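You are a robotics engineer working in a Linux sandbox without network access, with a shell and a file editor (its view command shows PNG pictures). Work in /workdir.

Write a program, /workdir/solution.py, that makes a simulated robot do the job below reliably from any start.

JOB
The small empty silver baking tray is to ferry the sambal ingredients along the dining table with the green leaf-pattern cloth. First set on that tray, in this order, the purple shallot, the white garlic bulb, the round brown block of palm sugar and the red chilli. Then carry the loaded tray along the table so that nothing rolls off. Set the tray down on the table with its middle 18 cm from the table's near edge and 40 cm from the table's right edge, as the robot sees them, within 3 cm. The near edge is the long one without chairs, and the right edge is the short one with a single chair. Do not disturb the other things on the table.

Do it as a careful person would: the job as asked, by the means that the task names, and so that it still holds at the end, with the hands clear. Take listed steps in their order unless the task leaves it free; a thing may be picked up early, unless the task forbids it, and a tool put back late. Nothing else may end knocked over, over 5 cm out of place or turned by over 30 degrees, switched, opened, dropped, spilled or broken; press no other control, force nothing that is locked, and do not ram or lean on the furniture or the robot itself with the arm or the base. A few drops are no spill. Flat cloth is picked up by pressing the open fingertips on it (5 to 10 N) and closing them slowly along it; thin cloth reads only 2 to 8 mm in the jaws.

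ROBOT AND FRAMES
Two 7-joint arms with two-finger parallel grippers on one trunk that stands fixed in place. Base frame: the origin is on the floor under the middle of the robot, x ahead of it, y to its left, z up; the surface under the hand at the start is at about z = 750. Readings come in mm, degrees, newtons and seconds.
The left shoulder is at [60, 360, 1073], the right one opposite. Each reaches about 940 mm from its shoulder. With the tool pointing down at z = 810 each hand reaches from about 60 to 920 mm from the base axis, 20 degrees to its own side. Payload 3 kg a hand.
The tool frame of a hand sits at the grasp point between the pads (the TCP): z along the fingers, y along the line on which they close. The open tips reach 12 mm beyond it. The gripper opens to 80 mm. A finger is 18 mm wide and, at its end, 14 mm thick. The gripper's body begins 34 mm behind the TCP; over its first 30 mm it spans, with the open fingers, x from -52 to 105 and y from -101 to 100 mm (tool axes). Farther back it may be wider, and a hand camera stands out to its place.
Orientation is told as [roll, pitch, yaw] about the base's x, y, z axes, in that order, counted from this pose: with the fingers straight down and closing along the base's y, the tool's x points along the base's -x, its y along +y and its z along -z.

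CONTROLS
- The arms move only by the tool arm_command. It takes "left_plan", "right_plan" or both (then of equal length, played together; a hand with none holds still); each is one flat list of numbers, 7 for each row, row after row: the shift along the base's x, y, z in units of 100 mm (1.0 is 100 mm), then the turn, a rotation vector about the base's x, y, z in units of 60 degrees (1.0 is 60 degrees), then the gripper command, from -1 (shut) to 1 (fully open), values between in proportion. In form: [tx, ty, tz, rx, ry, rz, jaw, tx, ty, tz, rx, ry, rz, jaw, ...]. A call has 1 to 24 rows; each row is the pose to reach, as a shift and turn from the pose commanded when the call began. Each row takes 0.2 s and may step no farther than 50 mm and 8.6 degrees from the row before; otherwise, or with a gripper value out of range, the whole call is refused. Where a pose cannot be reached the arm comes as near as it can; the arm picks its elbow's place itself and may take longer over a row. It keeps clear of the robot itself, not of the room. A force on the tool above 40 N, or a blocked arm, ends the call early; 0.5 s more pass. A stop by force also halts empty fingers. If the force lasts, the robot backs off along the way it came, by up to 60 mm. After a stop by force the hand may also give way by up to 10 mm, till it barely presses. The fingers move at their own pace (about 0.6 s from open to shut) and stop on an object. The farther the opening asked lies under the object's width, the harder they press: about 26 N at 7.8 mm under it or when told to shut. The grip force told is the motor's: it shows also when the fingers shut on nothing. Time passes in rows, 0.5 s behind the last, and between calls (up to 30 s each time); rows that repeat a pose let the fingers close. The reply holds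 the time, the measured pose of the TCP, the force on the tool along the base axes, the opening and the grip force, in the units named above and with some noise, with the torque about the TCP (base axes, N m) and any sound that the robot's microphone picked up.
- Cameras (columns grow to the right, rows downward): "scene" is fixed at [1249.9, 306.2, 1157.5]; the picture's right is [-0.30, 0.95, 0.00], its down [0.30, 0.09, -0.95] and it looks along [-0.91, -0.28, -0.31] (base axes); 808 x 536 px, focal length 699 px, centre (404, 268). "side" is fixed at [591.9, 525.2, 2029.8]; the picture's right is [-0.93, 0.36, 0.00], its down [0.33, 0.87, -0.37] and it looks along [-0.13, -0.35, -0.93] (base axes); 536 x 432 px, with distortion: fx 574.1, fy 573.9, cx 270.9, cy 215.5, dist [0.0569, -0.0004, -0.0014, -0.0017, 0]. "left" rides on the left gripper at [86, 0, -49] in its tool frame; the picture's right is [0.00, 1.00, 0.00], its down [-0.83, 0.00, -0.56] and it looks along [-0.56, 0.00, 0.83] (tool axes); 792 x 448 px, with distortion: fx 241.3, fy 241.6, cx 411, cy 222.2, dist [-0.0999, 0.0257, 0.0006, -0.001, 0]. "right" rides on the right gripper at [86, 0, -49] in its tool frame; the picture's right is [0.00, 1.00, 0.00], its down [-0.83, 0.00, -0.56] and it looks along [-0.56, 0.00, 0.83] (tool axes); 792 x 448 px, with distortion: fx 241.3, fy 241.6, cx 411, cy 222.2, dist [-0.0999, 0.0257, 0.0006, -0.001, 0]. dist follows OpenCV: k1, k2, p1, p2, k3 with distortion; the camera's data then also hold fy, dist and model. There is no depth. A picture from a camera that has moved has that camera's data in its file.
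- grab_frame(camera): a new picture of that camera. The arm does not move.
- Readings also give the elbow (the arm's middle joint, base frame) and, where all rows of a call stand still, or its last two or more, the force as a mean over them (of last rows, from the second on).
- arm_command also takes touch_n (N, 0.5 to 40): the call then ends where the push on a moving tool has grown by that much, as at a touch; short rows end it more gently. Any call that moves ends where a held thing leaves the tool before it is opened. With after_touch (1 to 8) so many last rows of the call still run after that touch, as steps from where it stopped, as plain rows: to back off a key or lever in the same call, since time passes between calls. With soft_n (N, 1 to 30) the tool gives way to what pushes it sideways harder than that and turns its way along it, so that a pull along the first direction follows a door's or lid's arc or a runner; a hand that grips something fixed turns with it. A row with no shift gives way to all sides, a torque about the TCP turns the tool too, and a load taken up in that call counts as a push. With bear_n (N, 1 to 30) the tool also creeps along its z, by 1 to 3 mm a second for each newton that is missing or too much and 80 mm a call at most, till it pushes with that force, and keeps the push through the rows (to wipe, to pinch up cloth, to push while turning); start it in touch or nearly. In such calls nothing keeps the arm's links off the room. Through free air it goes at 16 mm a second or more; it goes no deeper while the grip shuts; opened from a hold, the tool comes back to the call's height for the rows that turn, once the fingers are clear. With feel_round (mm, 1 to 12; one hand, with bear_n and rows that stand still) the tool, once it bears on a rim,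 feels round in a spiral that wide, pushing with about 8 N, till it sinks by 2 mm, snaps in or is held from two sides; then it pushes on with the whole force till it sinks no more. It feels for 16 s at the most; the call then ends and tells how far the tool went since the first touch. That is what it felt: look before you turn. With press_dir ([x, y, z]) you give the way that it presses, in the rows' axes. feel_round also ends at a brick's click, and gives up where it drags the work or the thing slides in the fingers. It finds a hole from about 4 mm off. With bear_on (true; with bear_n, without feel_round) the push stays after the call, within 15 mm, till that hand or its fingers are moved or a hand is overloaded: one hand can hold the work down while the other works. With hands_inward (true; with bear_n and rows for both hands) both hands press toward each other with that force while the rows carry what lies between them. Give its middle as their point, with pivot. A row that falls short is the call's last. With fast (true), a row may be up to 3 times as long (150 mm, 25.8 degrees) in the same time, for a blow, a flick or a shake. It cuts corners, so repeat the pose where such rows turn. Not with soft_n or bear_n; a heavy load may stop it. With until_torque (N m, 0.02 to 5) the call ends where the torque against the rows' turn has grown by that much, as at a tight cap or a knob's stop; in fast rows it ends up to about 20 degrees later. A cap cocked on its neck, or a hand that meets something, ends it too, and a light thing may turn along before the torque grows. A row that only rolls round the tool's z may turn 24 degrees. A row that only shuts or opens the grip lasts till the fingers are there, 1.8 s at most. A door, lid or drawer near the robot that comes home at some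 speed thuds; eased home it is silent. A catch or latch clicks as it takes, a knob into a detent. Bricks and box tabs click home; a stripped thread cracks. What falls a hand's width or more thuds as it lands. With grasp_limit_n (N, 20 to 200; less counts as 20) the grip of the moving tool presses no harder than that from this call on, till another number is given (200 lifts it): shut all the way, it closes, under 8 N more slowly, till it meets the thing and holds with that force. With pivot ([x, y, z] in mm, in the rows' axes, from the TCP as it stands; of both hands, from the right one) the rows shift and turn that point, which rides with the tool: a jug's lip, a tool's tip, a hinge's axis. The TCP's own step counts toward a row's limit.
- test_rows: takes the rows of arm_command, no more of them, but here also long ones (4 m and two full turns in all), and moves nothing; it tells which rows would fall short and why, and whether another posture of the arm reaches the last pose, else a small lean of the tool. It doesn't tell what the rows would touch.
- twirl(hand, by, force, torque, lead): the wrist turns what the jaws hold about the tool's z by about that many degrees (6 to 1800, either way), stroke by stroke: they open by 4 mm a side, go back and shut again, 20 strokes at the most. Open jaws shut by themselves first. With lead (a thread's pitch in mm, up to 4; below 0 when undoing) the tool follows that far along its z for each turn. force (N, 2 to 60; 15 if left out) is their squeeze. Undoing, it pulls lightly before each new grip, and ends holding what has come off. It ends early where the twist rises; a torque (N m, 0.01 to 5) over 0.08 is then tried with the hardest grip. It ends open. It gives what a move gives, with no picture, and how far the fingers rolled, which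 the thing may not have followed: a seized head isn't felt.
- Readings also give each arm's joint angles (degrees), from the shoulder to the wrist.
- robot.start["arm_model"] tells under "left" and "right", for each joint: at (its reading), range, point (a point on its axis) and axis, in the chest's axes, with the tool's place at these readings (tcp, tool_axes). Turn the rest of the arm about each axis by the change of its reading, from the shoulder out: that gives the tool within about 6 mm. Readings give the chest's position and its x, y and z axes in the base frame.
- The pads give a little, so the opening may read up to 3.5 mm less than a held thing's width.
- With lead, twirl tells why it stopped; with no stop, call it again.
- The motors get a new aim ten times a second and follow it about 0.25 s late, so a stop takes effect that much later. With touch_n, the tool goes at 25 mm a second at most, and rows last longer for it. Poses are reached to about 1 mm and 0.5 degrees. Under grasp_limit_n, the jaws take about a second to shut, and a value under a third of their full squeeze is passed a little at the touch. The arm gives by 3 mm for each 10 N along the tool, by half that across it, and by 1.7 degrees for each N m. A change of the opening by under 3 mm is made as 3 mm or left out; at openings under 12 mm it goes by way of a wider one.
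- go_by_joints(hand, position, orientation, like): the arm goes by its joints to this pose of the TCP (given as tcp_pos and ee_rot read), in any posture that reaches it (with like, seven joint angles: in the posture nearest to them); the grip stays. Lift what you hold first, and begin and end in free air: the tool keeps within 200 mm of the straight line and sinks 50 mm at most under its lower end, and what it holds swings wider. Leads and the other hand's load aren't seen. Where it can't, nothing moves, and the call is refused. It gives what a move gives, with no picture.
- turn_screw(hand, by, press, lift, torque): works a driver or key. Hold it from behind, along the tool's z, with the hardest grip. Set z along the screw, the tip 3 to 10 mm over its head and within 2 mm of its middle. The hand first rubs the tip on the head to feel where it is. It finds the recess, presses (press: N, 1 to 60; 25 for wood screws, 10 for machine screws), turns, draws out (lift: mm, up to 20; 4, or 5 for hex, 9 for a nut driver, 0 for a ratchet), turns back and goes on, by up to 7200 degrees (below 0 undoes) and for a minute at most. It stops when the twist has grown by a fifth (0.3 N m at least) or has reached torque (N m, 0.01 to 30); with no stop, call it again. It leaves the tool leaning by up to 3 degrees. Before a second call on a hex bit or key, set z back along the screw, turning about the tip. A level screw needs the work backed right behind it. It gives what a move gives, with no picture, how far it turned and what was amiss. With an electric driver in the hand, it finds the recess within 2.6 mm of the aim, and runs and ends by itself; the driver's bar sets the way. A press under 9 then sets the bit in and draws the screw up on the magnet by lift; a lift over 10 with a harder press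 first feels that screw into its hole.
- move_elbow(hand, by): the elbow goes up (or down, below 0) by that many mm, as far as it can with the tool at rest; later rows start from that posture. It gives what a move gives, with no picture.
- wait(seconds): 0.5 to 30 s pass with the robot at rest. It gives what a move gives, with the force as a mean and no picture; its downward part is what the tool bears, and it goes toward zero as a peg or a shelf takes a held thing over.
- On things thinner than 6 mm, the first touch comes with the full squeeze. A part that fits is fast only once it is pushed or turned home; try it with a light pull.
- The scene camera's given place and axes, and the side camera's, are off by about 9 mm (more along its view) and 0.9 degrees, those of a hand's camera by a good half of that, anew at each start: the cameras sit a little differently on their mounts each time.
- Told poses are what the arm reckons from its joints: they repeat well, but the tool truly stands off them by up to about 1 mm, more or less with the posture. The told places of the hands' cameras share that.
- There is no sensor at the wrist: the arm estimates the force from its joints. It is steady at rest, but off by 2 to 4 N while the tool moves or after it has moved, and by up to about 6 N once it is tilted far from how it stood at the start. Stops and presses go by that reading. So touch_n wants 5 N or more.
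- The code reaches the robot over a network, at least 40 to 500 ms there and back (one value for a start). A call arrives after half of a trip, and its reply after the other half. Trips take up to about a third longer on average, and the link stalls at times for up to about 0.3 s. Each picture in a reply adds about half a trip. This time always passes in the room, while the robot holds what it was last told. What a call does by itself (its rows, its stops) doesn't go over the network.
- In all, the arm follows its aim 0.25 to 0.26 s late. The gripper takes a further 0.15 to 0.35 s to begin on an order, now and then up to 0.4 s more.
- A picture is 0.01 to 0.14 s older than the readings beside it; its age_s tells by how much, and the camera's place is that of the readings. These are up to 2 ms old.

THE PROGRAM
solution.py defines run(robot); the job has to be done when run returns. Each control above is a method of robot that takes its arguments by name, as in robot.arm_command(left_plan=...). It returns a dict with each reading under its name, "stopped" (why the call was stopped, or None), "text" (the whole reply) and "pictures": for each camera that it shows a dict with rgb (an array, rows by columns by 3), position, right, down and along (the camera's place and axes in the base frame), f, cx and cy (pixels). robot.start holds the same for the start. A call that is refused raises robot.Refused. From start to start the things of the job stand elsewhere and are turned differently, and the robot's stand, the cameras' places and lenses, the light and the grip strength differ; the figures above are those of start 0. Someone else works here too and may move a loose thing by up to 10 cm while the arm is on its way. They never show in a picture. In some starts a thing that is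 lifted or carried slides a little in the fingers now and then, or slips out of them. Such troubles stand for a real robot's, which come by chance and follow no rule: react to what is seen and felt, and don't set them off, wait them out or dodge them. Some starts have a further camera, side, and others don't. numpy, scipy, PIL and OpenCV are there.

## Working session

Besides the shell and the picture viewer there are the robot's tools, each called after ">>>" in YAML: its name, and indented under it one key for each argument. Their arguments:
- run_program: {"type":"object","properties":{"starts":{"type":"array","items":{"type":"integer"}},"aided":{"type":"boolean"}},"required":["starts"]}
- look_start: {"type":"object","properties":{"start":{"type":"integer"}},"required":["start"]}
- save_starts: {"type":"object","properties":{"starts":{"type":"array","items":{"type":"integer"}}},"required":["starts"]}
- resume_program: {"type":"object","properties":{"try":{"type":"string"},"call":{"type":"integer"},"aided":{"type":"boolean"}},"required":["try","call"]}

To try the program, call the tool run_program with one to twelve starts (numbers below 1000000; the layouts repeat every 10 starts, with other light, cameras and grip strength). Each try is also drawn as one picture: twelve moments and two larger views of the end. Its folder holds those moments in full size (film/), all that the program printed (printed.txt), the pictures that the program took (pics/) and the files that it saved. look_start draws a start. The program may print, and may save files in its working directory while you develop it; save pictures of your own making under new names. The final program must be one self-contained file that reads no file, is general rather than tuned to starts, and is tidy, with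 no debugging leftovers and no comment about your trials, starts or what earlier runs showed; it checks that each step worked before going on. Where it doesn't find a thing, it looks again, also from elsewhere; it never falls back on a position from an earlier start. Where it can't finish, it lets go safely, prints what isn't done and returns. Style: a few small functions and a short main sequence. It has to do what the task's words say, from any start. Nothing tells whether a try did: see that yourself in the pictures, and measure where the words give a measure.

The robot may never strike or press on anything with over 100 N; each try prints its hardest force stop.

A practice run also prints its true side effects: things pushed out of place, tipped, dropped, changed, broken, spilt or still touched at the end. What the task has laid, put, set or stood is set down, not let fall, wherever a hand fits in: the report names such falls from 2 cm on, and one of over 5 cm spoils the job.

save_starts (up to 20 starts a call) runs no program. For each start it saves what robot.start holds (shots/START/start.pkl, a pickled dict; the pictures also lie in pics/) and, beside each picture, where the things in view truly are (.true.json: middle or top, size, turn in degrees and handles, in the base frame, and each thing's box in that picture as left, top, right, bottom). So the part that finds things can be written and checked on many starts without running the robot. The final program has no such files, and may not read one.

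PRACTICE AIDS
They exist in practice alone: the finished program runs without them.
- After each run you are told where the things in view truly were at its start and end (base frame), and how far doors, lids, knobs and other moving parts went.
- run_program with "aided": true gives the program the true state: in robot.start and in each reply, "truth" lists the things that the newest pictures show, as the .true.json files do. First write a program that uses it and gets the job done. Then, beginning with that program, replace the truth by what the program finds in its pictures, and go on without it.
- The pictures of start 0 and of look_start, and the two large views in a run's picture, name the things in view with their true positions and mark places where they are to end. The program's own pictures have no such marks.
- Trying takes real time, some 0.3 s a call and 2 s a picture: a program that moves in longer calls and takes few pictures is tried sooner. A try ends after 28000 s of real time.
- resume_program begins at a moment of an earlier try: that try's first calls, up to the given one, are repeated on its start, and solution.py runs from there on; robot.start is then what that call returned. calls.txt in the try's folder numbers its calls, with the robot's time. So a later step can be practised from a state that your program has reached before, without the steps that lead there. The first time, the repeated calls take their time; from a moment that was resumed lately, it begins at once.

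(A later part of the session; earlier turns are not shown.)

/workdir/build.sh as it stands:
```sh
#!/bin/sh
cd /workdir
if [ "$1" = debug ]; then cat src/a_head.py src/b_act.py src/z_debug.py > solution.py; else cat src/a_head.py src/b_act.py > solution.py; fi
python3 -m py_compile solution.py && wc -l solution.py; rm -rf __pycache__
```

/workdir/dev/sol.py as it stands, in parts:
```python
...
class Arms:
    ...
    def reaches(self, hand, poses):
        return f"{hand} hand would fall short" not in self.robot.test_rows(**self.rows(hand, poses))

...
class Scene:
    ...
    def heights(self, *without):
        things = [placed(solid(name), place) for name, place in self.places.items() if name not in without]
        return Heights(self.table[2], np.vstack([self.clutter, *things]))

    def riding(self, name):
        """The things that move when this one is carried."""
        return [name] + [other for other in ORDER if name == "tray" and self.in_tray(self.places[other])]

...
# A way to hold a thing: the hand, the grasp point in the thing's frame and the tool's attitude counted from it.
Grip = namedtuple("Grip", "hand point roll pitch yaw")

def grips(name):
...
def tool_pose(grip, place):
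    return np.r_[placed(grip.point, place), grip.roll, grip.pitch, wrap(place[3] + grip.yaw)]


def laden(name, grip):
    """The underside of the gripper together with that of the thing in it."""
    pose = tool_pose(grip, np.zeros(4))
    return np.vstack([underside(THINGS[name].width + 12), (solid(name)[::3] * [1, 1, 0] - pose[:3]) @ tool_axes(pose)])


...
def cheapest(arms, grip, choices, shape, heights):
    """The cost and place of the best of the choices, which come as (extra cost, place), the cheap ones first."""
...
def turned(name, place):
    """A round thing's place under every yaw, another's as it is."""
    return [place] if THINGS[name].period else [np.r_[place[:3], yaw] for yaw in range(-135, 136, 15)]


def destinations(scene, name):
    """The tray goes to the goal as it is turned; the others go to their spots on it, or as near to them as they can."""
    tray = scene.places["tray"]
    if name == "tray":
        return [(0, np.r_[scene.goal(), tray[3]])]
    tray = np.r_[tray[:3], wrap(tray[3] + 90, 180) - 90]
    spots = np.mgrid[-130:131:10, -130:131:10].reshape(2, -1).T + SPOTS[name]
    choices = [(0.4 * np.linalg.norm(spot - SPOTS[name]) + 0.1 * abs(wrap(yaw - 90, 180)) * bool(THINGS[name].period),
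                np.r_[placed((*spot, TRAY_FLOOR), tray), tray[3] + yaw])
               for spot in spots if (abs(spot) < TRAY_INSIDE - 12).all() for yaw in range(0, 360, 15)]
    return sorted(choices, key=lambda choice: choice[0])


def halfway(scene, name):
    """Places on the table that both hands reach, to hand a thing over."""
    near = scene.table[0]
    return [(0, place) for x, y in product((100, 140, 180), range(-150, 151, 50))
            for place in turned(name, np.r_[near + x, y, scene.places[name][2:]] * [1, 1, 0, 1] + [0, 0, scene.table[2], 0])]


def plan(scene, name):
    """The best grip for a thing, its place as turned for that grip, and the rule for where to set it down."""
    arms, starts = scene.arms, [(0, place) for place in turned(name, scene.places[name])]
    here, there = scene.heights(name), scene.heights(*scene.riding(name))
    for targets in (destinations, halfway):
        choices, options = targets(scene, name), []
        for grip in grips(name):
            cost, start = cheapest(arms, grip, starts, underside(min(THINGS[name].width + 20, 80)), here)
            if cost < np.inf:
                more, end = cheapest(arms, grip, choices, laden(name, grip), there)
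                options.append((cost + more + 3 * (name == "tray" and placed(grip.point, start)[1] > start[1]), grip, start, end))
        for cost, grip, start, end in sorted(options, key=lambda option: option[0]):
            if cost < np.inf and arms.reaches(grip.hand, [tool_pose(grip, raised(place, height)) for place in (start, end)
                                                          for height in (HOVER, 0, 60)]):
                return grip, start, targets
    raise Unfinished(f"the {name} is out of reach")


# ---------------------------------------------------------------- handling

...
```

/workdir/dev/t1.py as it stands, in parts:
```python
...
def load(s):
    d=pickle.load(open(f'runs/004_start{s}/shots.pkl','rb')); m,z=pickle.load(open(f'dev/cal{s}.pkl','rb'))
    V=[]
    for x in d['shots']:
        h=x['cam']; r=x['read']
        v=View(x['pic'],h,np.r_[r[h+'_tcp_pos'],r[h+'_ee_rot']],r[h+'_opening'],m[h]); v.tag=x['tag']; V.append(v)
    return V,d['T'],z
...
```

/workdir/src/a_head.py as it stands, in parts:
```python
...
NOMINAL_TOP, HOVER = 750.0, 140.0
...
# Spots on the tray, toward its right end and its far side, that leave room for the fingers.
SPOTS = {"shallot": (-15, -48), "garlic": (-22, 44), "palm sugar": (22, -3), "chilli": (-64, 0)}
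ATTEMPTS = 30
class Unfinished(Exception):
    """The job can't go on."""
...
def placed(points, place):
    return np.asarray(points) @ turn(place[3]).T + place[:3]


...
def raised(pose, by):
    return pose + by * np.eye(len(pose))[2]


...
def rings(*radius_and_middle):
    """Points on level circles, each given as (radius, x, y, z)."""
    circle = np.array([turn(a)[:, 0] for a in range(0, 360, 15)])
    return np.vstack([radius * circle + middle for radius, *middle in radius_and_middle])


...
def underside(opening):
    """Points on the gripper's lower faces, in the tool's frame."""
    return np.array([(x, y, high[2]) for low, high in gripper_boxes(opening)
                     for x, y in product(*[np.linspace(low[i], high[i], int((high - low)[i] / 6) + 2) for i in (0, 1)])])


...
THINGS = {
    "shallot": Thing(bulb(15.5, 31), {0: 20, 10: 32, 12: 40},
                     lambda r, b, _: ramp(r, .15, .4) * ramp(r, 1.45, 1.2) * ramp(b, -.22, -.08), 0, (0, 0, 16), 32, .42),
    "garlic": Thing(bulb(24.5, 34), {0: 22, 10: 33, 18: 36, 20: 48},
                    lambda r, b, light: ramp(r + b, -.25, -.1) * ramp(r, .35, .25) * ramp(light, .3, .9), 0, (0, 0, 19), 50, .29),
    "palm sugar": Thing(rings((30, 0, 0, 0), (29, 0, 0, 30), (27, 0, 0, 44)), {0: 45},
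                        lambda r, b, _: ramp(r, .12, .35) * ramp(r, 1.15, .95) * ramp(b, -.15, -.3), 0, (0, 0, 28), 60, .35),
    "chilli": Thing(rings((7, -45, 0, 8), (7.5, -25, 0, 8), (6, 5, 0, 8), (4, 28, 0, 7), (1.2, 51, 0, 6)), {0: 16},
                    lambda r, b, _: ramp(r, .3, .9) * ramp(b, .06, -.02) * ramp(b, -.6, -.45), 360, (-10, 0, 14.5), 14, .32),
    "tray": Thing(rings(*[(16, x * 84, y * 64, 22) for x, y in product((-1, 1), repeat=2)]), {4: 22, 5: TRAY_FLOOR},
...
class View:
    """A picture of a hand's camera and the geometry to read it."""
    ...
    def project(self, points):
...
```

View /workdir/dev/m1.png

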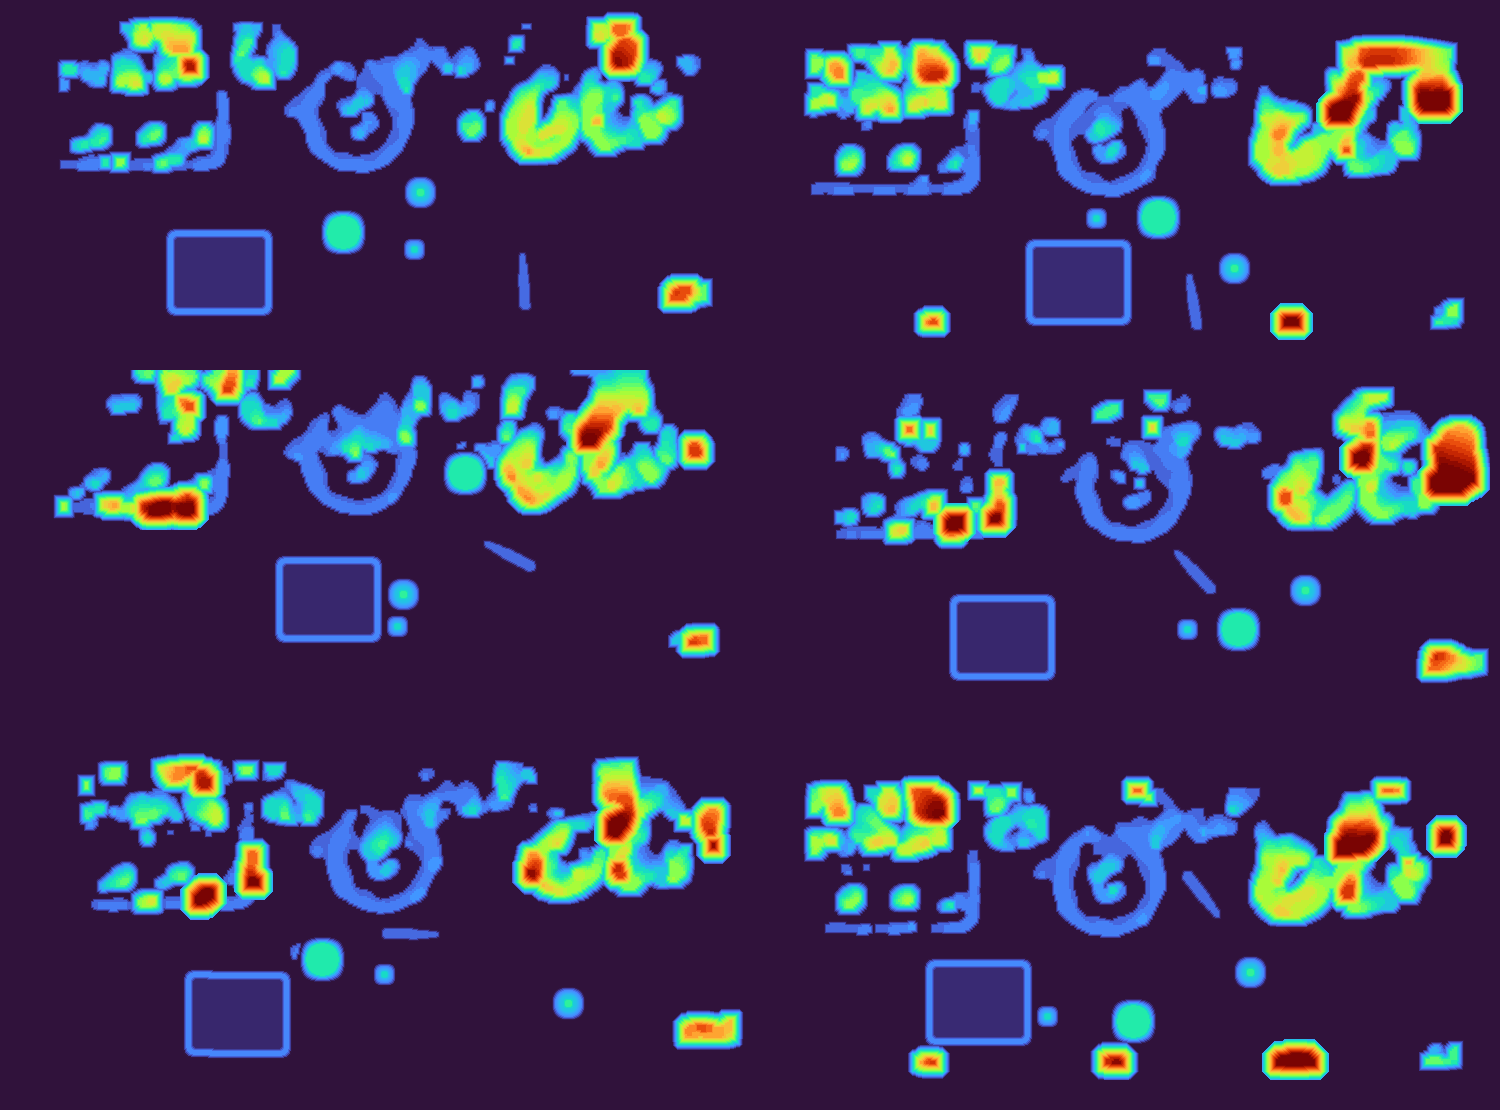

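```bash
cd /workdir && python3 - <<'EOF'
s=open('src/a_head.py').read()
s=s.replace('"shallot": (-15, -48), "garlic": (-22, 44), "palm sugar": (22, -3)','"shallot": (-15, 48), "garlic": (-22, -44), "palm sugar": (22, 3)')
open('src/a_head.py','w').write(s)
s=open('src/b_act.py').read()
a=s.index('def halfway('); b=s.index('# ---------------------------------------------------------------- handling')
s=s[:a]+'''def halfway(scene, name):
    """Places on the table that both hands reach, to hand a thing over."""
    near, _, top, _ = scene.table
    return [(0, np.array([near + x, y, top, scene.places[name][3] + yaw])) for x, y in product((110, 150), range(-150, 151, 50))
            for yaw in ([0] if name == "tray" else range(0, 360, 30))]


def plan(scene, name):
    """The best grip for a thing, its place as turned for that grip, and the rule for where to set it down."""
    arms, here, there = scene.arms, scene.heights(name), scene.heights(*scene.riding(name))
    starts, fingers = [(0, place) for place in turned(name, scene.places[name])], underside(min(THINGS[name].width + 20, 80))
    picks, options, onward = {grip: cheapest(arms, grip, starts, fingers, here) for grip in grips(name)}, [], 0
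    for targets in (destinations, halfway):
        choices = targets(scene, name)
        puts = {grip: cheapest(arms, grip, choices, laden(name, grip), there) for grip in picks}
        options += [(picks[grip][0] + cost + onward, grip, picks[grip][1], end, targets) for grip, (cost, end) in puts.items()]
        onward = 15 + min(cost for cost, _ in puts.values())
    for cost, grip, start, end, targets in sorted(options, key=lambda option: option[0]):
        if cost < np.inf and arms.reaches(grip.hand, [tool_pose(grip, raised(place, height)) for place in (start, end)
                                                      for height in (HOVER, 0, 60)]):
            return grip, start, targets
    raise Unfinished(f"the {name} is out of reach")


'''+s[b:]
s=s.replace('0.4 * np.linalg.norm(spot - SPOTS[name])','0.8 * np.linalg.norm(spot - SPOTS[name])')
s=s.replace('''Grip = namedtuple("Grip", "hand point roll pitch yaw")''','''Grip = namedtuple("Grip", "hand point roll pitch yaw")''')
open('src/b_act.py','w').write(s)
EOF
cat src/a_head.py src/b_act.py > dev/sol.py; python3 dev/t3.py 0 1 2 3 4 5 6 7 8 9| cut -c1-190; ./build.sh debug
```

```text
0 True [ 427.8 -624.8  748.8    0. ] 9.3s 6910
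  shallot    left [540.3 -30.5 764.8   0.    0.    0. ] 2.4 -> [542.8 374.5 768.8   0.    0.    0.1] 1.2 [-15.  48.] destinations 0.8s
  garlic     left [654.6 -42.1 767.8   0.    0.    0. ] 2.7 -> [450.8 381.4 771.8   0.    0.    0.1] 0.9 [-22. -44.] destinations 0.5s
  palm sugar left [573.4 112.2 776.8   0.    0.    0. ] 2.0 -> [497.8 337.4 780.8   0.    0.    0.1] 1.1 [22.  3.] destinations 0.4s
  chilli     left [ 466.2 -249.1  763.3    0.     0.     2.9] 3.2 -> [494.7 423.4 767.3   0.    0.    0.1] 10.4 [-64.  10.] destinations 2.5s
  tray       right [494.9 261.4 766.8   3.    0.    0.1] 3.3 -> [ 607.9 -322.7  766.8    3.     0.     0.1] 1.6 [584.3 112.2] destinations 0.1s
1 True [ 378.2 -627.8  749.5    0. ] 8.7s 8271
  shallot    left [602.  105.7 765.5   0.    0.    0. ] 2.1 -> [521.5 156.5 769.5   0.    0.    0.2] 1.7 [-15.  48.] destinations 0.2s
  garlic     left [ 501.8 -170.3  768.5    0.     0.     0. ] 2.9 -> [429.4 163.2 772.5   0.    0.    0.2] 1.5 [-22. -44.] destinations 0.2s
  palm sugar left [604.8 -18.1 777.5   0.    0.    0. ] 2.5 -> [476.6 119.4 781.5   0.    0.    0.2] 3.1 [22.  3.] destinations 0.2s
  chilli     left [425.5 -88.9 764.    0.    0.    9.1] 2.8 -> [473.3 205.4 768.    0.    0.    0.2] 11.0 [-64.  10.] destinations 0.4s
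  tray       right [473.8  43.4 767.5   3.    0.    0.2] 2.4 -> [ 558.6 -325.7  767.5    3.     0.     0.2] 1.4 [369.4  83.5] destinations 0.1s
2 True [ 478.8 -627.8  749.9    0. ] 9.2s 7102
  shallot    left [526.7   4.2 765.9   0.    0.  -60. ] 4.1 -> [628.3 157.7 769.9   0.    0.    0.1] 2.0 [-15.  48.] destinations 0.2s
  garlic     left [590.6  -7.1 768.9   0.    0.  -45. ] 3.8 -> [536.3 164.6 772.9   0.    0.    0.1] 1.7 [-22. -44.] destinations 0.2s
  palm sugar right [ 831.5 -132.4  778.7    0.    -8.   -45. ] 12.2 -> [583.3 120.7 782.7   0.   -8.    0.1] 5.4 [22.  3.] destinations 0.2s
  chilli     right [ 663.5 -229.4  764.4    0.     0.    62.8] 17.3 -> [570.2 206.7 768.4   0.    0.    0.1] 11.6 [-64.  -0.] destinations 0.5s
  tray       right [580.4  44.7 767.9   3.    0.    0.1] 2.6 -> [ 658.9 -325.7  767.9    3.     0.     0.1] 1.7 [370.5  78.1] destinations 0.1s
3 True [ 427.8 -627.8  748.8    0. ] 8.5s 8017
  shallot    left [ 588.3 -101.5  764.8    0.     0.     0. ] 2.8 -> [585.8 134.9 768.8   0.    0.   -0.1] 1.9 [-15.  48.] destinations 0.2s
  garlic     right [ 467.3 -196.9  767.8    0.     0.     0. ] 1.5 -> [493.8 142.1 771.8   0.    0.   -0.1] 2.8 [-22. -44.] destinations 0.2s
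  palm sugar right [ 681.6 -106.4  776.8    0.     0.     0. ] 2.3 -> [540.8  98.  780.8   0.    0.   -0.1] 4.0 [22.  3.] destinations 0.2s
  chilli     right [ 614.3 -209.7  763.3    0.     0.   -34.8] 2.8 -> [547.5 181.4 767.3   0.    0.  -15.1] 6.4 [-64.   0.] destinations 0.4s
  tray       right [537.7  22.  766.8   3.    0.   -0.1] 2.4 -> [ 607.6 -325.7  766.8    3.     0.    -0.1] 1.6 [347.7  70.4] destinations 0.1s
4 True [ 426.2 -677.2  750.3    0. ] 8.5s 6576
  shallot    left [520.8 -77.  766.3   0.    0.    0. ] 2.6 -> [552.9 308.6 770.3   0.    0.   -0. ] 1.4 [-15.  48.] destinations 0.4s
  garlic     right [ 598.6 -311.7  769.3    0.     0.     0. ] 1.5 -> [460.9 315.7 773.3   0.    0.   -0. ] 7.5 [-22. -44.] destinations 0.2s
  palm sugar left [ 519.1 -178.2  778.3    0.     0.     0. ] 2.9 -> [507.9 271.7 782.3   0.    0.   -0. ] 1.3 [22.  3.] destinations 0.2s
  chilli     left [628.2 -96.9 764.8   0.    0.   43. ] 4.1 -> [504.9 357.7 768.8   0.    0.   -0. ] 10.6 [-64.  10.] destinations 1.8s
  tray       right [504.8 195.7 768.3   3.    0.   -0. ] 3.0 -> [ 606.2 -375.2  768.3    3.     0.    -0. ] 1.5 [570.9 101.8] destinations 0.1s
5 True [ 432.2 -678.   748.8    0.5] 8.3s 7427
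  shallot    left [570.9  30.6 764.8   0.    0.    0. ] 2.3 -> [538.8 338.4 768.8   0.    0.   -0.3] 1.2 [-15.  48.] destinations 0.5s
  garlic     right [ 512.5 -337.3  768.6    0.    -8.     0. ] 3.7 -> [446.8 345.9 772.6   0.   -8.   14.7] 10.9 [-22. -44.] destinations 0.3s
  palm sugar left [599.8 153.5 776.8   0.    0.   15. ] 2.4 -> [493.6 301.6 780.8   0.    0.   -0.3] 2.2 [22.  3.] destinations 0.2s
  chilli     left [651.3 -12.8 763.3   0.    0.  -91.4] 5.3 -> [491.1 387.6 767.3   0.    0.   -0.3] 10.5 [-64.  10.] destinations 2.2s
  tray       right [490.1 225.6 766.8   3.    0.   -0.3] 3.2 -> [ 608.1 -374.4  766.8    3.     0.    -0.3] 1.5 [599.4 121.4] destinations 0.1s
6 True [ 426.2 -630.8  750.2    0. ] 8.3s 6890
  shallot    left [628.7 133.5 766.2   0.    0.    0. ] 2.1 -> [545.8 191.8 770.2   0.    0.   -0.3] 1.7 [-15.  48.] destinations 0.2s
  garlic     left [616.3  -0.3 769.2   0.    0.    0. ] 2.5 -> [453.8 199.3 773.2   0.    0.   -0.3] 1.4 [-22. -44.] destinations 0.2s
  palm sugar right [ 610.9 -220.3  778.2    0.     0.     0. ] 1.8 -> [500.6 155.1 782.2   0.    0.   -0.3] 4.1 [22.  3.] destinations 0.2s
  chilli     right [ 777.2 -135.8  764.7    0.     0.   -37. ] 9.1 -> [507.7 238.4 768.7   0.    0.  -15.3] 6.6 [-64.  -0.] destinations 0.4s
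  tray       right [497.2  79.1 768.2   3.    0.   -0.3] 2.6 -> [ 605.8 -328.7  768.2    3.     0.    -0.3] 1.5 [407.3 110.6] destinations 0.1s
7 True [ 378.2 -626.2  749.6    0. ] 8.5s 7764
  shallot    left [485.8 204.6 765.6   0.    0.  -60. ] 3.3 -> [562.  357.9 769.6   0.    0.   -0. ] 1.3 [-15.  48.] destinations 0.8s
  garlic     left [ 574.3 -201.5  768.6    0.     0.     0. ] 3.1 -> [470.  364.9 772.6   0.    0.   -0. ] 1.0 [-22. -44.] destinations 0.5s
  palm sugar left [476.8  31.8 777.6   0.    0.   15. ] 2.5 -> [516.9 320.9 781.6   0.    0.   -0. ] 2.5 [22.  3.] destinations 0.4s
  chilli     right [737.6 -98.8 764.1   0.    0.   37.9] 3.6 -> [ 498.2 -148.6  764.1    0.     0.     7.9] 1.9 [492.9 -25.5] halfway 2.8s
  tray       right [513.9 244.9 767.6   3.    0.   -0. ] 3.2 -> [ 558.2 -324.2  767.6    3.     0.    -0. ] 17.4 [569.2  44.5] destinations 0.1s
8 True [ 376.8 -627.8  749.1    0. ] 9.0s 7893
  shallot    left [ 440.7 -167.3  765.1    0.     0.   -90. ] 24.1 -> [557.7 187.2 769.1   0.    0.   -0. ] 1.7 [-15.  48.] destinations 0.2s
  garlic     left [ 505.7 -168.2  768.1    0.     0.     0. ] 2.9 -> [465.7 194.2 772.1   0.    0.   -0. ] 1.5 [-22. -44.] destinations 0.2s
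  palm sugar left [623.7 -83.2 777.1   0.    0.    0. ] 2.8 -> [512.7 150.2 781.1   0.    0.   -0. ] 3.0 [22.  3.] destinations 0.2s
  chilli     right [ 497.8 -313.5  763.6    0.     0.    83. ] 100.2 -> [499.7 236.2 767.6   0.    0.   -0. ] 16.9 [-64.   0.] destinations 0.5s
  tray       right [509.7  74.2 768.3   3.   12.   -0. ] 6.4 -> [ 556.7 -325.7  768.3    3.    12.    -0. ] 5.2 [400.  47.] destinations 0.1s
9 True [ 376.8 -578.2  749.4    0. ] 9.0s 7459
  shallot    left [524.4 159.8 765.4   0.    0.    0. ] 1.7 -> [500.2 356.  769.4   0.    0.    0.5] 1.1 [-15.  48.] destinations 0.4s
  garlic     left [532.7 -37.5 769.6   0.   12.  -30. ] 7.0 -> [408.1 362.2 773.6   0.   12.  -14.5] 5.8 [-22. -44.] destinations 0.3s
  palm sugar left [537.6  56.4 777.4   0.    0.    0. ] 2.1 -> [455.5 318.6 781.4   0.    0.    0.5] 1.1 [22.  3.] destinations 0.2s
  chilli     left [ 635.  -164.9  763.9    0.     0.  -111.1] 40.2 -> [441.7 404.5 767.9   0.    0.    0.5] 15.3 [-64.   0.] destinations 2.3s
  tray       right [453.2 242.5 767.4   3.    0.    0.5] 3.2 -> [ 557.6 -276.2  767.4    3.     0.     0.5] 1.5 [519.7  99.9] destinations 0.1s
762 solution.py
```

```bash
cd /workdir && python3 - <<'EOF'
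s=open('src/a_head.py').read()
s=s.replace('rings((7, -45, 0, 8), (7.5, -25, 0, 8), (6, 5, 0, 8), (4, 28, 0, 7), (1.2, 51, 0, 6))','rings((7, -35, 0, 8), (7.5, -15, 0, 8), (6, 15, 0, 8), (4, 38, 0, 7), (1.2, 61, 0, 6))').replace('(-10, 0, 14.5)','(0, 0, 14.5)')
open('src/a_head.py','w').write(s)
EOF
./build.sh debug
```

```text
762 solution.py
```

>>> run_program:
  starts: [0,1,2,7]
  aided: true

```text
start 0: the program ran to its end; ended at 72 s after 49 calls; force stops 0; side effects: shallot is still touched; picture: runs/008_start0/film.png
truly, at the start (base frame, mm): shallot middle [540.0, -33.0, 770.0], turned -61.0 degrees; cake tin top [493.0, 358.0, 754.0], turned -90.0 degrees; garlic bulb middle [655.0, -44.0, 774.0], turned 148.0 degrees; palm sugar block middle [573.0, 110.0, 772.0], turned 137.0 degrees; chilli middle [478.0, -249.0, 758.0], turned 11.0 degrees; cake tin middle [493.0, 358.0, 761.0], turned -90.0 degrees; dining table top [850.0, 73.0, 750.0], turned -90.0 degrees; tiffin lid middle [800.0, -290.0, 833.0], turned -90.0 degrees; tiffin tin middle [800.0, -290.0, 780.0], turned -90.0 degrees; tiffin tin middle [800.0, -435.0, 780.0], turned -90.0 degrees; table spoon middle [780.0, 250.0, 752.0], turned -30.0 degrees; tea spoon middle [745.0, 410.0, 756.0], turned -65.0 degrees; nasi lemak packet middle [801.0, 79.0, 773.0]; melamine plate middle [800.0, 80.0, 761.0], turned -90.0 degrees; sauce dish middle [920.0, -120.0, 761.0], turned -90.0 degrees; tea spoon middle [745.0, 520.0, 756.0], turned -65.0 degrees
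truly, at the end (base frame, mm): shallot middle [289.0, 520.0, 1051.0], turned -91.0 degrees; cake tin top [493.0, 358.0, 754.0], turned -90.0 degrees; garlic bulb middle [655.0, -44.0, 774.0], turned 148.0 degrees; palm sugar block middle [573.0, 110.0, 772.0], turned 137.0 degrees; chilli middle [478.0, -249.0, 758.0], turned 11.0 degrees; cake tin middle [493.0, 358.0, 761.0], turned -90.0 degrees; dining table top [850.0, 73.0, 750.0], turned -90.0 degrees
Not done: the shallot can't be set down

start 1: the program ran to its end; ended at 66 s after 49 calls; force stops 0; side effects: shallot is still touched; picture: runs/008_start1/film.png
truly, at the start (base frame, mm): shallot middle [601.0, 106.0, 770.0], turned -159.0 degrees; cake tin top [471.0, 142.0, 754.0], turned -90.0 degrees; garlic bulb middle [500.0, -170.0, 774.0], turned -32.0 degrees; palm sugar block middle [603.0, -18.0, 772.0], turned -17.0 degrees; chilli middle [435.0, -85.0, 758.0], turned 17.0 degrees; cake tin middle [471.0, 142.0, 761.0], turned -90.0 degrees; dining table top [800.0, 73.0, 750.0], turned -90.0 degrees; tiffin lid middle [750.0, -290.0, 833.0], turned -90.0 degrees; tiffin tin middle [750.0, -290.0, 780.0], turned -90.0 degrees; nasi lemak packet middle [751.0, 79.0, 773.0]; melamine plate middle [750.0, 80.0, 761.0], turned -90.0 degrees; tiffin tin middle [750.0, -435.0, 780.0], turned -90.0 degrees; table spoon middle [730.0, 250.0, 752.0], turned -30.0 degrees; tea spoon middle [695.0, 410.0, 756.0], turned -65.0 degrees; sugar bowl middle [850.0, 260.0, 771.0], turned -90.0 degrees; sauce dish middle [860.0, -10.0, 761.0], turned -90.0 degrees
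truly, at the end (base frame, mm): shallot middle [291.0, 519.0, 1055.0], turned 171.0 degrees; cake tin top [471.0, 142.0, 754.0], turned -90.0 degrees; garlic bulb middle [500.0, -170.0, 774.0], turned -32.0 degrees; palm sugar block middle [603.0, -18.0, 772.0], turned -17.0 degrees; chilli middle [435.0, -85.0, 758.0], turned 17.0 degrees; cake tin middle [471.0, 142.0, 761.0], turned -90.0 degrees; dining table top [800.0, 73.0, 750.0], turned -90.0 degrees
Not done: the shallot can't be set down

start 2: the program ran to its end; ended at 82 s after 49 calls; force stops 0; side effects: shallot is still touched; picture: runs/008_start2/film.png
truly, at the start (base frame, mm): shallot middle [525.0, 3.0, 770.0], turned -77.0 degrees; cake tin top [578.0, 142.0, 754.0], turned -90.0 degrees; garlic bulb middle [589.0, -8.0, 774.0], turned -180.0 degrees; palm sugar block middle [828.0, -133.0, 772.0], turned 153.0 degrees; chilli middle [665.0, -220.0, 758.0], turned 70.0 degrees; cake tin middle [578.0, 142.0, 761.0], turned -90.0 degrees; dining table top [900.0, 72.0, 750.0], turned -90.0 degrees; tiffin lid middle [850.0, -290.0, 833.0], turned -90.0 degrees; table spoon middle [830.0, 250.0, 752.0], turned -30.0 degrees; tiffin tin middle [850.0, -290.0, 780.0], turned -90.0 degrees; tea spoon middle [795.0, 410.0, 756.0], turned -65.0 degrees; nasi lemak packet middle [851.0, 79.0, 773.0]
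truly, at the end (base frame, mm): shallot middle [290.0, 520.0, 1054.0], turned -19.0 degrees; cake tin top [578.0, 142.0, 754.0], turned -90.0 degrees; garlic bulb middle [589.0, -8.0, 774.0], turned -180.0 degrees; palm sugar block middle [828.0, -133.0, 772.0], turned 153.0 degrees; chilli middle [665.0, -220.0, 758.0], turned 70.0 degrees; cake tin middle [578.0, 142.0, 761.0], turned -90.0 degrees; dining table top [900.0, 72.0, 750.0], turned -90.0 degrees
Not done: the shallot can't be set down

start 7: the program ran to its end; ended at 86 s after 49 calls; force stops 0; side effects: shallot is still touched; picture: runs/008_start7/film.png
truly, at the start (base frame, mm): shallot middle [484.0, 204.0, 770.0], turned -137.0 degrees; cake tin top [512.0, 343.0, 754.0], turned -90.0 degrees; garlic bulb middle [573.0, -202.0, 774.0], turned 95.0 degrees; palm sugar block middle [476.0, 31.0, 772.0], turned -109.0 degrees; chilli middle [730.0, -109.0, 758.0], turned -137.0 degrees; cake tin middle [512.0, 343.0, 761.0], turned -90.0 degrees; dining table top [800.0, 72.0, 750.0], turned -90.0 degrees; tiffin lid middle [750.0, -290.0, 833.0], turned -90.0 degrees; tiffin tin middle [750.0, -290.0, 780.0], turned -90.0 degrees; table spoon middle [730.0, 250.0, 752.0], turned -30.0 degrees; tiffin tin middle [750.0, -435.0, 780.0], turned -90.0 degrees; nasi lemak packet middle [751.0, 79.0, 773.0]; tea spoon middle [695.0, 410.0, 756.0], turned -65.0 degrees; melamine plate middle [750.0, 80.0, 761.0], turned -90.0 degrees; sugar bowl middle [850.0, 260.0, 771.0], turned -90.0 degrees; sauce dish middle [870.0, -120.0, 761.0], turned -90.0 degrees
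truly, at the end (base frame, mm): shallot middle [290.0, 520.0, 1053.0], turned -76.0 degrees; cake tin top [512.0, 343.0, 754.0], turned -90.0 degrees; garlic bulb middle [573.0, -202.0, 774.0], turned 95.0 degrees; palm sugar block middle [476.0, 31.0, 772.0], turned -109.0 degrees; chilli middle [730.0, -109.0, 758.0], turned -137.0 degrees; cake tin middle [512.0, 343.0, 761.0], turned -90.0 degrees; dining table top [800.0, 72.0, 750.0], turned -90.0 degrees
Not done: the shallot can't be set down
```

```bash
cd /workdir && ls runs/008_start0 && cat runs/008_start0/log.txt | cut -c1-260; echo; cat runs/008_start1/log.txt | cut -c1-260
```

```text
calls.txt
film
film.png
log.txt
pics
printed.txt
shots.pkl
solution.py
[18]   locate tray #0+12 True [495.1 358.6 752.1  89.8] q [0.3, 0.19, 0.48] err [2.1 0.6] 
[18]   locate shallot #0+12 True [540.8 -31.6 752.1   0. ] q [0.21, 0.15, 0.68] err [0.8 1.4] 
[18]   locate garlic #0+12 True [655.1 -42.8 752.1   0. ] q [0.19, 0.2, 0.6] err [0.1 1.2] 
[18]   locate palm sugar #0+12 True [573.3 111.6 752.1   0. ] q [0.12, 0.16, 0.6] err [0.3 1.6] 
[18]   locate chilli #0+12 True [ 466.6 -250.   752.1    2.8] q [0.11, 0.13, 0.54] err [-11.4  -1. ] 
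[18] PLAN shallot Grip(hand='left', point=(0, 0, 16.0), roll=0, pitch=0, yaw=0) [540.8 -31.6 752.1  30. ] destinations 0.9s
[35]   locate shallot #12+1 True [539.1 -32.6 752.1   0. ] q [0.76] err [-0.9  0.4] 
[37]   locate shallot #13+1 True [539.7 -31.5 752.1   0. ] q [0.85] err [-0.3  1.5] 
[42]      . left [539.7, -31.5, 768.5] [0.1, 0.4, 29.9] open 32.0 F [0.2, 1.4, 1.2] grip 18.5 
[44]    TRUTH shallot [539.0, -32.0, 770.0] -> [543.0, 373.0, 792.0] tilt 1
[44]      . left [543.2, 373.2, 790.0] [0.1, -0.2, 15.2] open 32.0 F [0.0, 2.2, -2.2] grip 17.4 
[48]   locate tray #14+1 False [495.1 358.6 752.1  89.8] q [0.01, 0.01, 0.03, 0.01] err  
[48]    TRUTH shallot [543.0, 374.0, 791.0] -> [542.0, 373.0, 893.0] tilt 1
[48]      . left [542.8, 373.3, 891.6] [0.2, -0.1, 15.2] open 32.0 F [1.5, 1.4, -0.9] grip 18.0 
[50]   locate tray #15+1 True [492.9 359.6 752.1  90.7] q [0.69] err [-0.1  1.6] 
[50]    TRUTH shallot [542.0, 373.0, 893.0] -> [541.0, 375.0, 791.0] tilt 1
[50]      . left [541.2, 375.1, 789.8] [-0.3, 0.0, 15.2] open 32.0 F [0.3, 0.7, -1.8] grip 17.7 
[52]   locate tray #16+1 False [492.9 359.6 752.1  90.7] q [0.01, 0.0, 0.03, 0.01] err  
[52]    TRUTH shallot [541.0, 375.0, 792.0] -> [540.0, 376.0, 895.0] tilt 1
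[52]      . left [540.3, 375.9, 893.3] [-0.3, 0.0, 15.3] open 32.0 F [2.1, 2.0, -1.5] grip 18.0 
[54]   locate tray #17+1 True [492.9 359.6 752.1  90.6] q [0.67] err [-0.1  1.6] 
[54]    TRUTH shallot [540.0, 376.0, 895.0] -> [541.0, 374.0, 791.0] tilt 1
[54]      . left [541.3, 374.5, 788.9] [0.2, -0.2, 15.8] open 32.0 F [0.1, 0.7, -2.4] grip 18.1 
[57]   locate tray #18+1 False [492.9 359.6 752.1  90.6] q [0.01, 0.0, 0.02, 0.01] err  
[57]    TRUTH shallot [541.0, 374.0, 791.0] -> [541.0, 374.0, 894.0] tilt 1
[57]      . left [541.9, 374.3, 892.4] [0.2, -0.2, 15.7] open 32.0 F [0.5, 1.5, -3.0] grip 18.1 
[59]   locate tray #19+1 True [492.9 359.1 752.1  90.3] q [0.69] err [-0.1  1.1] 
[59]    TRUTH shallot [541.0, 374.0, 894.0] -> [540.0, 375.0, 792.0] tilt 1
[59]      . left [540.1, 375.1, 790.4] [-0.2, 0.0, 15.3] open 32.0 F [0.6, 1.8, 0.2] grip 17.8 
[62]   locate tray #20+1 False [492.9 359.1 752.1  90.3] q [0.02, 0.0, 0.03, 0.01] err  
[62]    TRUTH shallot [540.0, 375.0, 792.0] -> [540.0, 374.0, 894.0] tilt 0
[62]      . left [540.4, 374.3, 892.4] [-0.2, 0.0, 15.3] open 32.0 F [0.6, 0.9, -2.9] grip 18.0 
[64]   locate tray #21+1 True [492.8 359.2 752.1  90.5] q [0.68] err [-0.2  1.2] 
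[64]    TRUTH shallot [540.0, 375.0, 894.0] -> [540.0, 375.0, 791.0] tilt 0
[64]      . left [540.7, 375.0, 789.3] [0.3, 0.3, 15.8] open 32.0 F [-0.1, 0.2, 0.1] grip 17.5 
[66]   locate tray #22+1 False [492.8 359.2 752.1  90.5] q [0.01, 0.03, 0.0, 0.01] err  
[66]    TRUTH shallot [540.0, 375.0, 791.0] -> [540.0, 375.0, 893.0] tilt 0
[66]      . left [540.3, 374.6, 891.8] [0.3, 0.3, 15.7] open 32.0 F [-0.1, 3.7, -3.6] grip 17.5 
[68]   locate tray #23+1 True [493.  359.3 752.1  90.3] q [0.67] err [-0.   1.3] 
[68]    TRUTH shallot [540.0, 375.0, 894.0] -> [540.0, 375.0, 963.0] tilt 0
[68]      . left [540.3, 374.7, 960.9] [0.3, 0.3, 15.8] open 32.0 F [1.8, 2.5, -2.9] grip 17.6 
[70]    TRUTH shallot [540.0, 375.0, 963.0] -> [290.0, 520.0, 1051.0] tilt 1
[70]      . left [290.4, 519.8, 1049.5] [-0.3, -0.2, -0.1] open 32.0 F [1.8, 1.3, -1.7] grip 18.1 
[72] END table [ 427.8 -626.2  752.1    0. ] goal [ 607.8 -226.2  752.1]

[17]   locate tray #0+12 True [473.3 141.4 748.9  90.2] q [0.69, 0.18, 0.69] err [ 2.3 -0.6] 
[17]   locate shallot #0+12 True [601.9 105.5 748.9   0. ] q [0.2, 0.15, 0.81] err [ 0.9 -0.5] 
[17]   locate garlic #0+12 True [ 501.6 -170.1  748.9    0. ] q [0.2, 0.2, 0.7] err [ 1.6 -0.1] 
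[17]   locate palm sugar #0+12 True [604.3 -18.  748.9   0. ] q [0.13, 0.38, 0.69] err [ 1.3 -0. ] 
[17]   locate chilli #0+12 True [423.8 -89.  748.9   8.7] q [0.11, 0.12, 0.64] err [-11.2  -4. ] 
[17] PLAN shallot Grip(hand='left', point=(0, 0, 16.0), roll=0, pitch=0, yaw=0) [601.9 105.5 748.9  30. ] destinations 0.3s
[32]   locate shallot #12+1 True [601.8 106.3 748.9   0. ] q [0.92] err [0.8 0.3] 
[34]   locate shallot #13+1 True [601.4 106.4 748.9   0. ] q [0.88] err [0.4 0.4] 
[39]      . left [601.1, 106.7, 764.9] [0.2, -0.1, 30.0] open 27.7 F [-1.0, -0.4, 0.5] grip 18.7 
[41]    TRUTH shallot [601.0, 107.0, 770.0] -> [521.0, 156.0, 810.0] tilt 0
[41]      . left [521.4, 156.2, 805.4] [-0.2, 0.0, 14.8] open 27.7 F [1.2, -1.2, -1.0] grip 18.5 
[43]   locate tray #14+1 False [473.3 141.4 748.9  90.2] q [0.16, 0.01, 0.0, 0.12] err  
[43]    TRUTH shallot [521.0, 156.0, 811.0] -> [521.0, 157.0, 894.0] tilt 0
[43]      . left [521.4, 156.8, 889.3] [-0.2, 0.0, 14.8] open 27.7 F [0.0, -1.0, -2.3] grip 18.4 
[45]   locate tray #15+1 True [472.8 141.3 748.9  90.3] q [0.75] err [ 1.8 -0.7] 
[45]    TRUTH shallot [521.0, 157.0, 894.0] -> [521.0, 156.0, 792.0] tilt 1
[45]      . left [521.2, 155.8, 787.0] [-0.3, -0.3, 15.3] open 27.7 F [0.1, -1.4, 0.8] grip 18.6 
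[47]   locate tray #16+1 False [472.8 141.3 748.9  90.3] q [0.01, 0.02, 0.01, 0.01] err  
[47]    TRUTH shallot [521.0, 156.0, 792.0] -> [520.0, 156.0, 893.0] tilt 0
[47]      . left [520.2, 156.2, 888.7] [-0.2, -0.2, 15.3] open 27.7 F [-1.3, -0.8, -1.1] grip 18.7 
[49]   locate tray #17+1 True [473.1 141.8 748.9  90.2] q [0.76] err [ 2.1 -0.2] 
[49]    TRUTH shallot [520.0, 156.0, 894.0] -> [522.0, 157.0, 792.0] tilt 0
[49]      . left [521.7, 156.7, 786.7] [0.0, 0.1, 15.2] open 27.7 F [-0.6, 0.0, 2.0] grip 18.1 
[51]   locate tray #18+1 False [473.1 141.8 748.9  90.2] q [0.0, 0.0, 0.02, 0.01] err  
[51]    TRUTH shallot [522.0, 157.0, 792.0] -> [522.0, 157.0, 894.0] tilt 0
[51]      . left [521.8, 157.1, 889.0] [0.0, 0.2, 15.3] open 27.7 F [-1.7, -0.3, -1.4] grip 18.9 
[53]   locate tray #19+1 True [473.  141.6 748.9  90.4] q [0.76] err [ 2.  -0.4] 
[53]    TRUTH shallot [522.0, 157.0, 894.0] -> [520.0, 157.0, 792.0] tilt 0
[53]      . left [520.6, 156.7, 786.9] [0.0, 0.1, 15.2] open 27.7 F [-1.1, 0.6, 0.2] grip 18.5 
[55]   locate tray #20+1 False [473.  141.6 748.9  90.4] q [0.0, 0.0, 0.02, 0.01] err  
[55]    TRUTH shallot [520.0, 157.0, 792.0] -> [521.0, 156.0, 894.0] tilt 0
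[55]      . left [521.0, 156.6, 889.4] [0.0, 0.2, 15.2] open 27.7 F [-1.4, -0.3, -2.9] grip 18.6 
[57]   locate tray #21+1 True [473.2 141.3 748.9  90. ] q [0.76] err [ 2.2 -0.7] 
[57]    TRUTH shallot [521.0, 156.0, 894.0] -> [522.0, 156.0, 792.0] tilt 0
[57]      . left [521.6, 156.4, 786.8] [0.0, -0.1, 15.2] open 27.7 F [-1.1, -0.7, -0.3] grip 18.9 
[60]   locate tray #22+1 False [473.2 141.3 748.9  90. ] q [0.01, 0.02, 0.01, 0.01] err  
[60]    TRUTH shallot [521.0, 156.0, 791.0] -> [520.0, 156.0, 893.0] tilt 0
[60]      . left [520.3, 156.3, 887.8] [0.1, 0.0, 15.2] open 27.7 F [0.0, -1.1, -2.5] grip 18.7 
[62]   locate tray #23+1 True [473.7 141.9 748.9  90.1] q [0.79] err [ 2.7 -0.1] 
[62]    TRUTH shallot [521.0, 156.0, 894.0] -> [521.0, 156.0, 966.0] tilt 0
[62]      . left [520.6, 156.5, 960.7] [0.1, 0.0, 15.2] open 27.7 F [-1.5, -0.6, -1.6] grip 18.6 
[63]    TRUTH shallot [521.0, 156.0, 966.0] -> [291.0, 519.0, 1055.0] tilt 0
[63]      . left [290.6, 519.1, 1049.8] [0.2, -0.1, 0.1] open 27.7 F [-0.3, -1.7, -0.9] grip 18.7 
[66] END table [ 378.2 -627.8  748.9    0. ] goal [ 558.2 -227.8  748.9]
```

```bash
cd /workdir && cat > dev/sh.py <<'EOF'
import sys,pickle; sys.path.insert(0,'dev')
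import importlib,numpy as np,cv2
from sol import *
import sol
np.set_printoptions(suppress=True,linewidth=200,precision=1)
NM={'shallot':'shallot','garlic':'garlic bulb','palm sugar':'palm sugar block','chilli':'chilli','tray':'cake tin'}
def loadrun(r):
    d=pickle.load(open(f'runs/{r}/shots.pkl','rb'))
    def view(i):
        x=d['shots'][i]; v=View(dict(x['pic'],rgb=cv2.imdecode(x['jpg'],1)),x['hand'],x['pose'],x['opening'],d['mounts'][x['hand']]); v.x=x; return v
    return d,view
def overlay(v,gain=1.3):
    im=np.clip(v.rgb[...,::-1]*gain,0,255).astype(np.uint8)
    for n,p in v.x['places'].items():
        P=placed(THINGS[n].outline,p)
        if n=='tray':
            h=P[cv2.convexHull(P[:,:2].astype(np.float32),returnPoints=False).ravel()]; h=np.vstack([np.linspace(a,b,8) for a,b in zip(h,np.roll(h,-1,0))])
            for q,w in zip(v.project(h),(h-v.position)@v.axes[:,2]):
                if w>5 and abs(q).max()<2000: cv2.circle(im,tuple(int(c) for c in q),1,(255,255,0),-1)
        elif ((P-v.position)@v.axes[:,2]).min()>5: cv2.polylines(im,[cv2.convexHull(v.project(P).astype(np.int32))],True,(255,255,0),1)
    return im
if __name__=='__main__':
    ims=[]
    for a in sys.argv[2:]:
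        r,ii=a.split(':'); d,view=loadrun(r)
        ims+=[overlay(view(int(i))) for i in ii.split(',')]
    c=int(sys.argv[1]); ims+=[ims[0]*0]*(-len(ims)%c)
    M=np.vstack([np.hstack(ims[i:i+c]) for i in range(0,len(ims),c)])
    if c>2: M=cv2.resize(M,None,fx=2/c,fy=2/c,interpolation=cv2.INTER_AREA)
    cv2.imwrite('dev/m1.png',M)
EOF
cat src/a_head.py src/b_act.py > dev/sol.py; python3 dev/sh.py 2 008_start0:14,15 008_start1:14,16; grep -h "END\|#0+12" runs/008_start[27]/log.txt | cut -c1-200
```

```text
[20]   locate tray #0+12 True [580.6 142.6 750.6  90.2] q [0.23, 0.2, 0.76] err [2.6 0.6] 
[20]   locate shallot #0+12 True [527.2   4.  750.6   0. ] q [0.17, 0.19, 0.81] err [2.2 1. ] 
[20]   locate garlic #0+12 True [590.8  -7.2 750.6   0. ] q [0.17, 0.19, 0.63] err [1.8 0.8] 
[20]   locate palm sugar #0+12 True [ 831.4 -132.3  750.6    0. ] q [0.03, 0.14, 0.73] err [3.4 0.7] 
[20]   locate chilli #0+12 True [ 664.2 -228.8  750.6   62.7] q [0.15, 0.21, 0.5] err [-0.8 -8.8] 
[81] END table [ 478.8 -626.2  750.6    0. ] goal [ 658.8 -226.2  750.6]
[22]   locate tray #0+12 True [514.1 343.  749.9  90.1] q [0.17, 0.19, 0.57] err [2.1 0. ] 
[22]   locate shallot #0+12 True [485.7 204.3 749.9   0. ] q [0.19, 0.2, 0.8] err [1.7 0.3] 
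[22]   locate garlic #0+12 True [ 574.4 -201.3  749.9    0. ] q [0.18, 0.19, 0.66] err [1.4 0.7] 
[22]   locate palm sugar #0+12 True [476.1  31.8 749.9   0. ] q [0.13, 0.42, 0.69] err [0.1 0.8] 
[22]   locate chilli #0+12 True [738.  -99.6 749.9 217. ] q [0.11, 0.14, 0.45] err [8.  9.4] 
[86] END table [ 378.2 -627.8  749.9    0. ] goal [ 558.2 -227.8  749.9]
```

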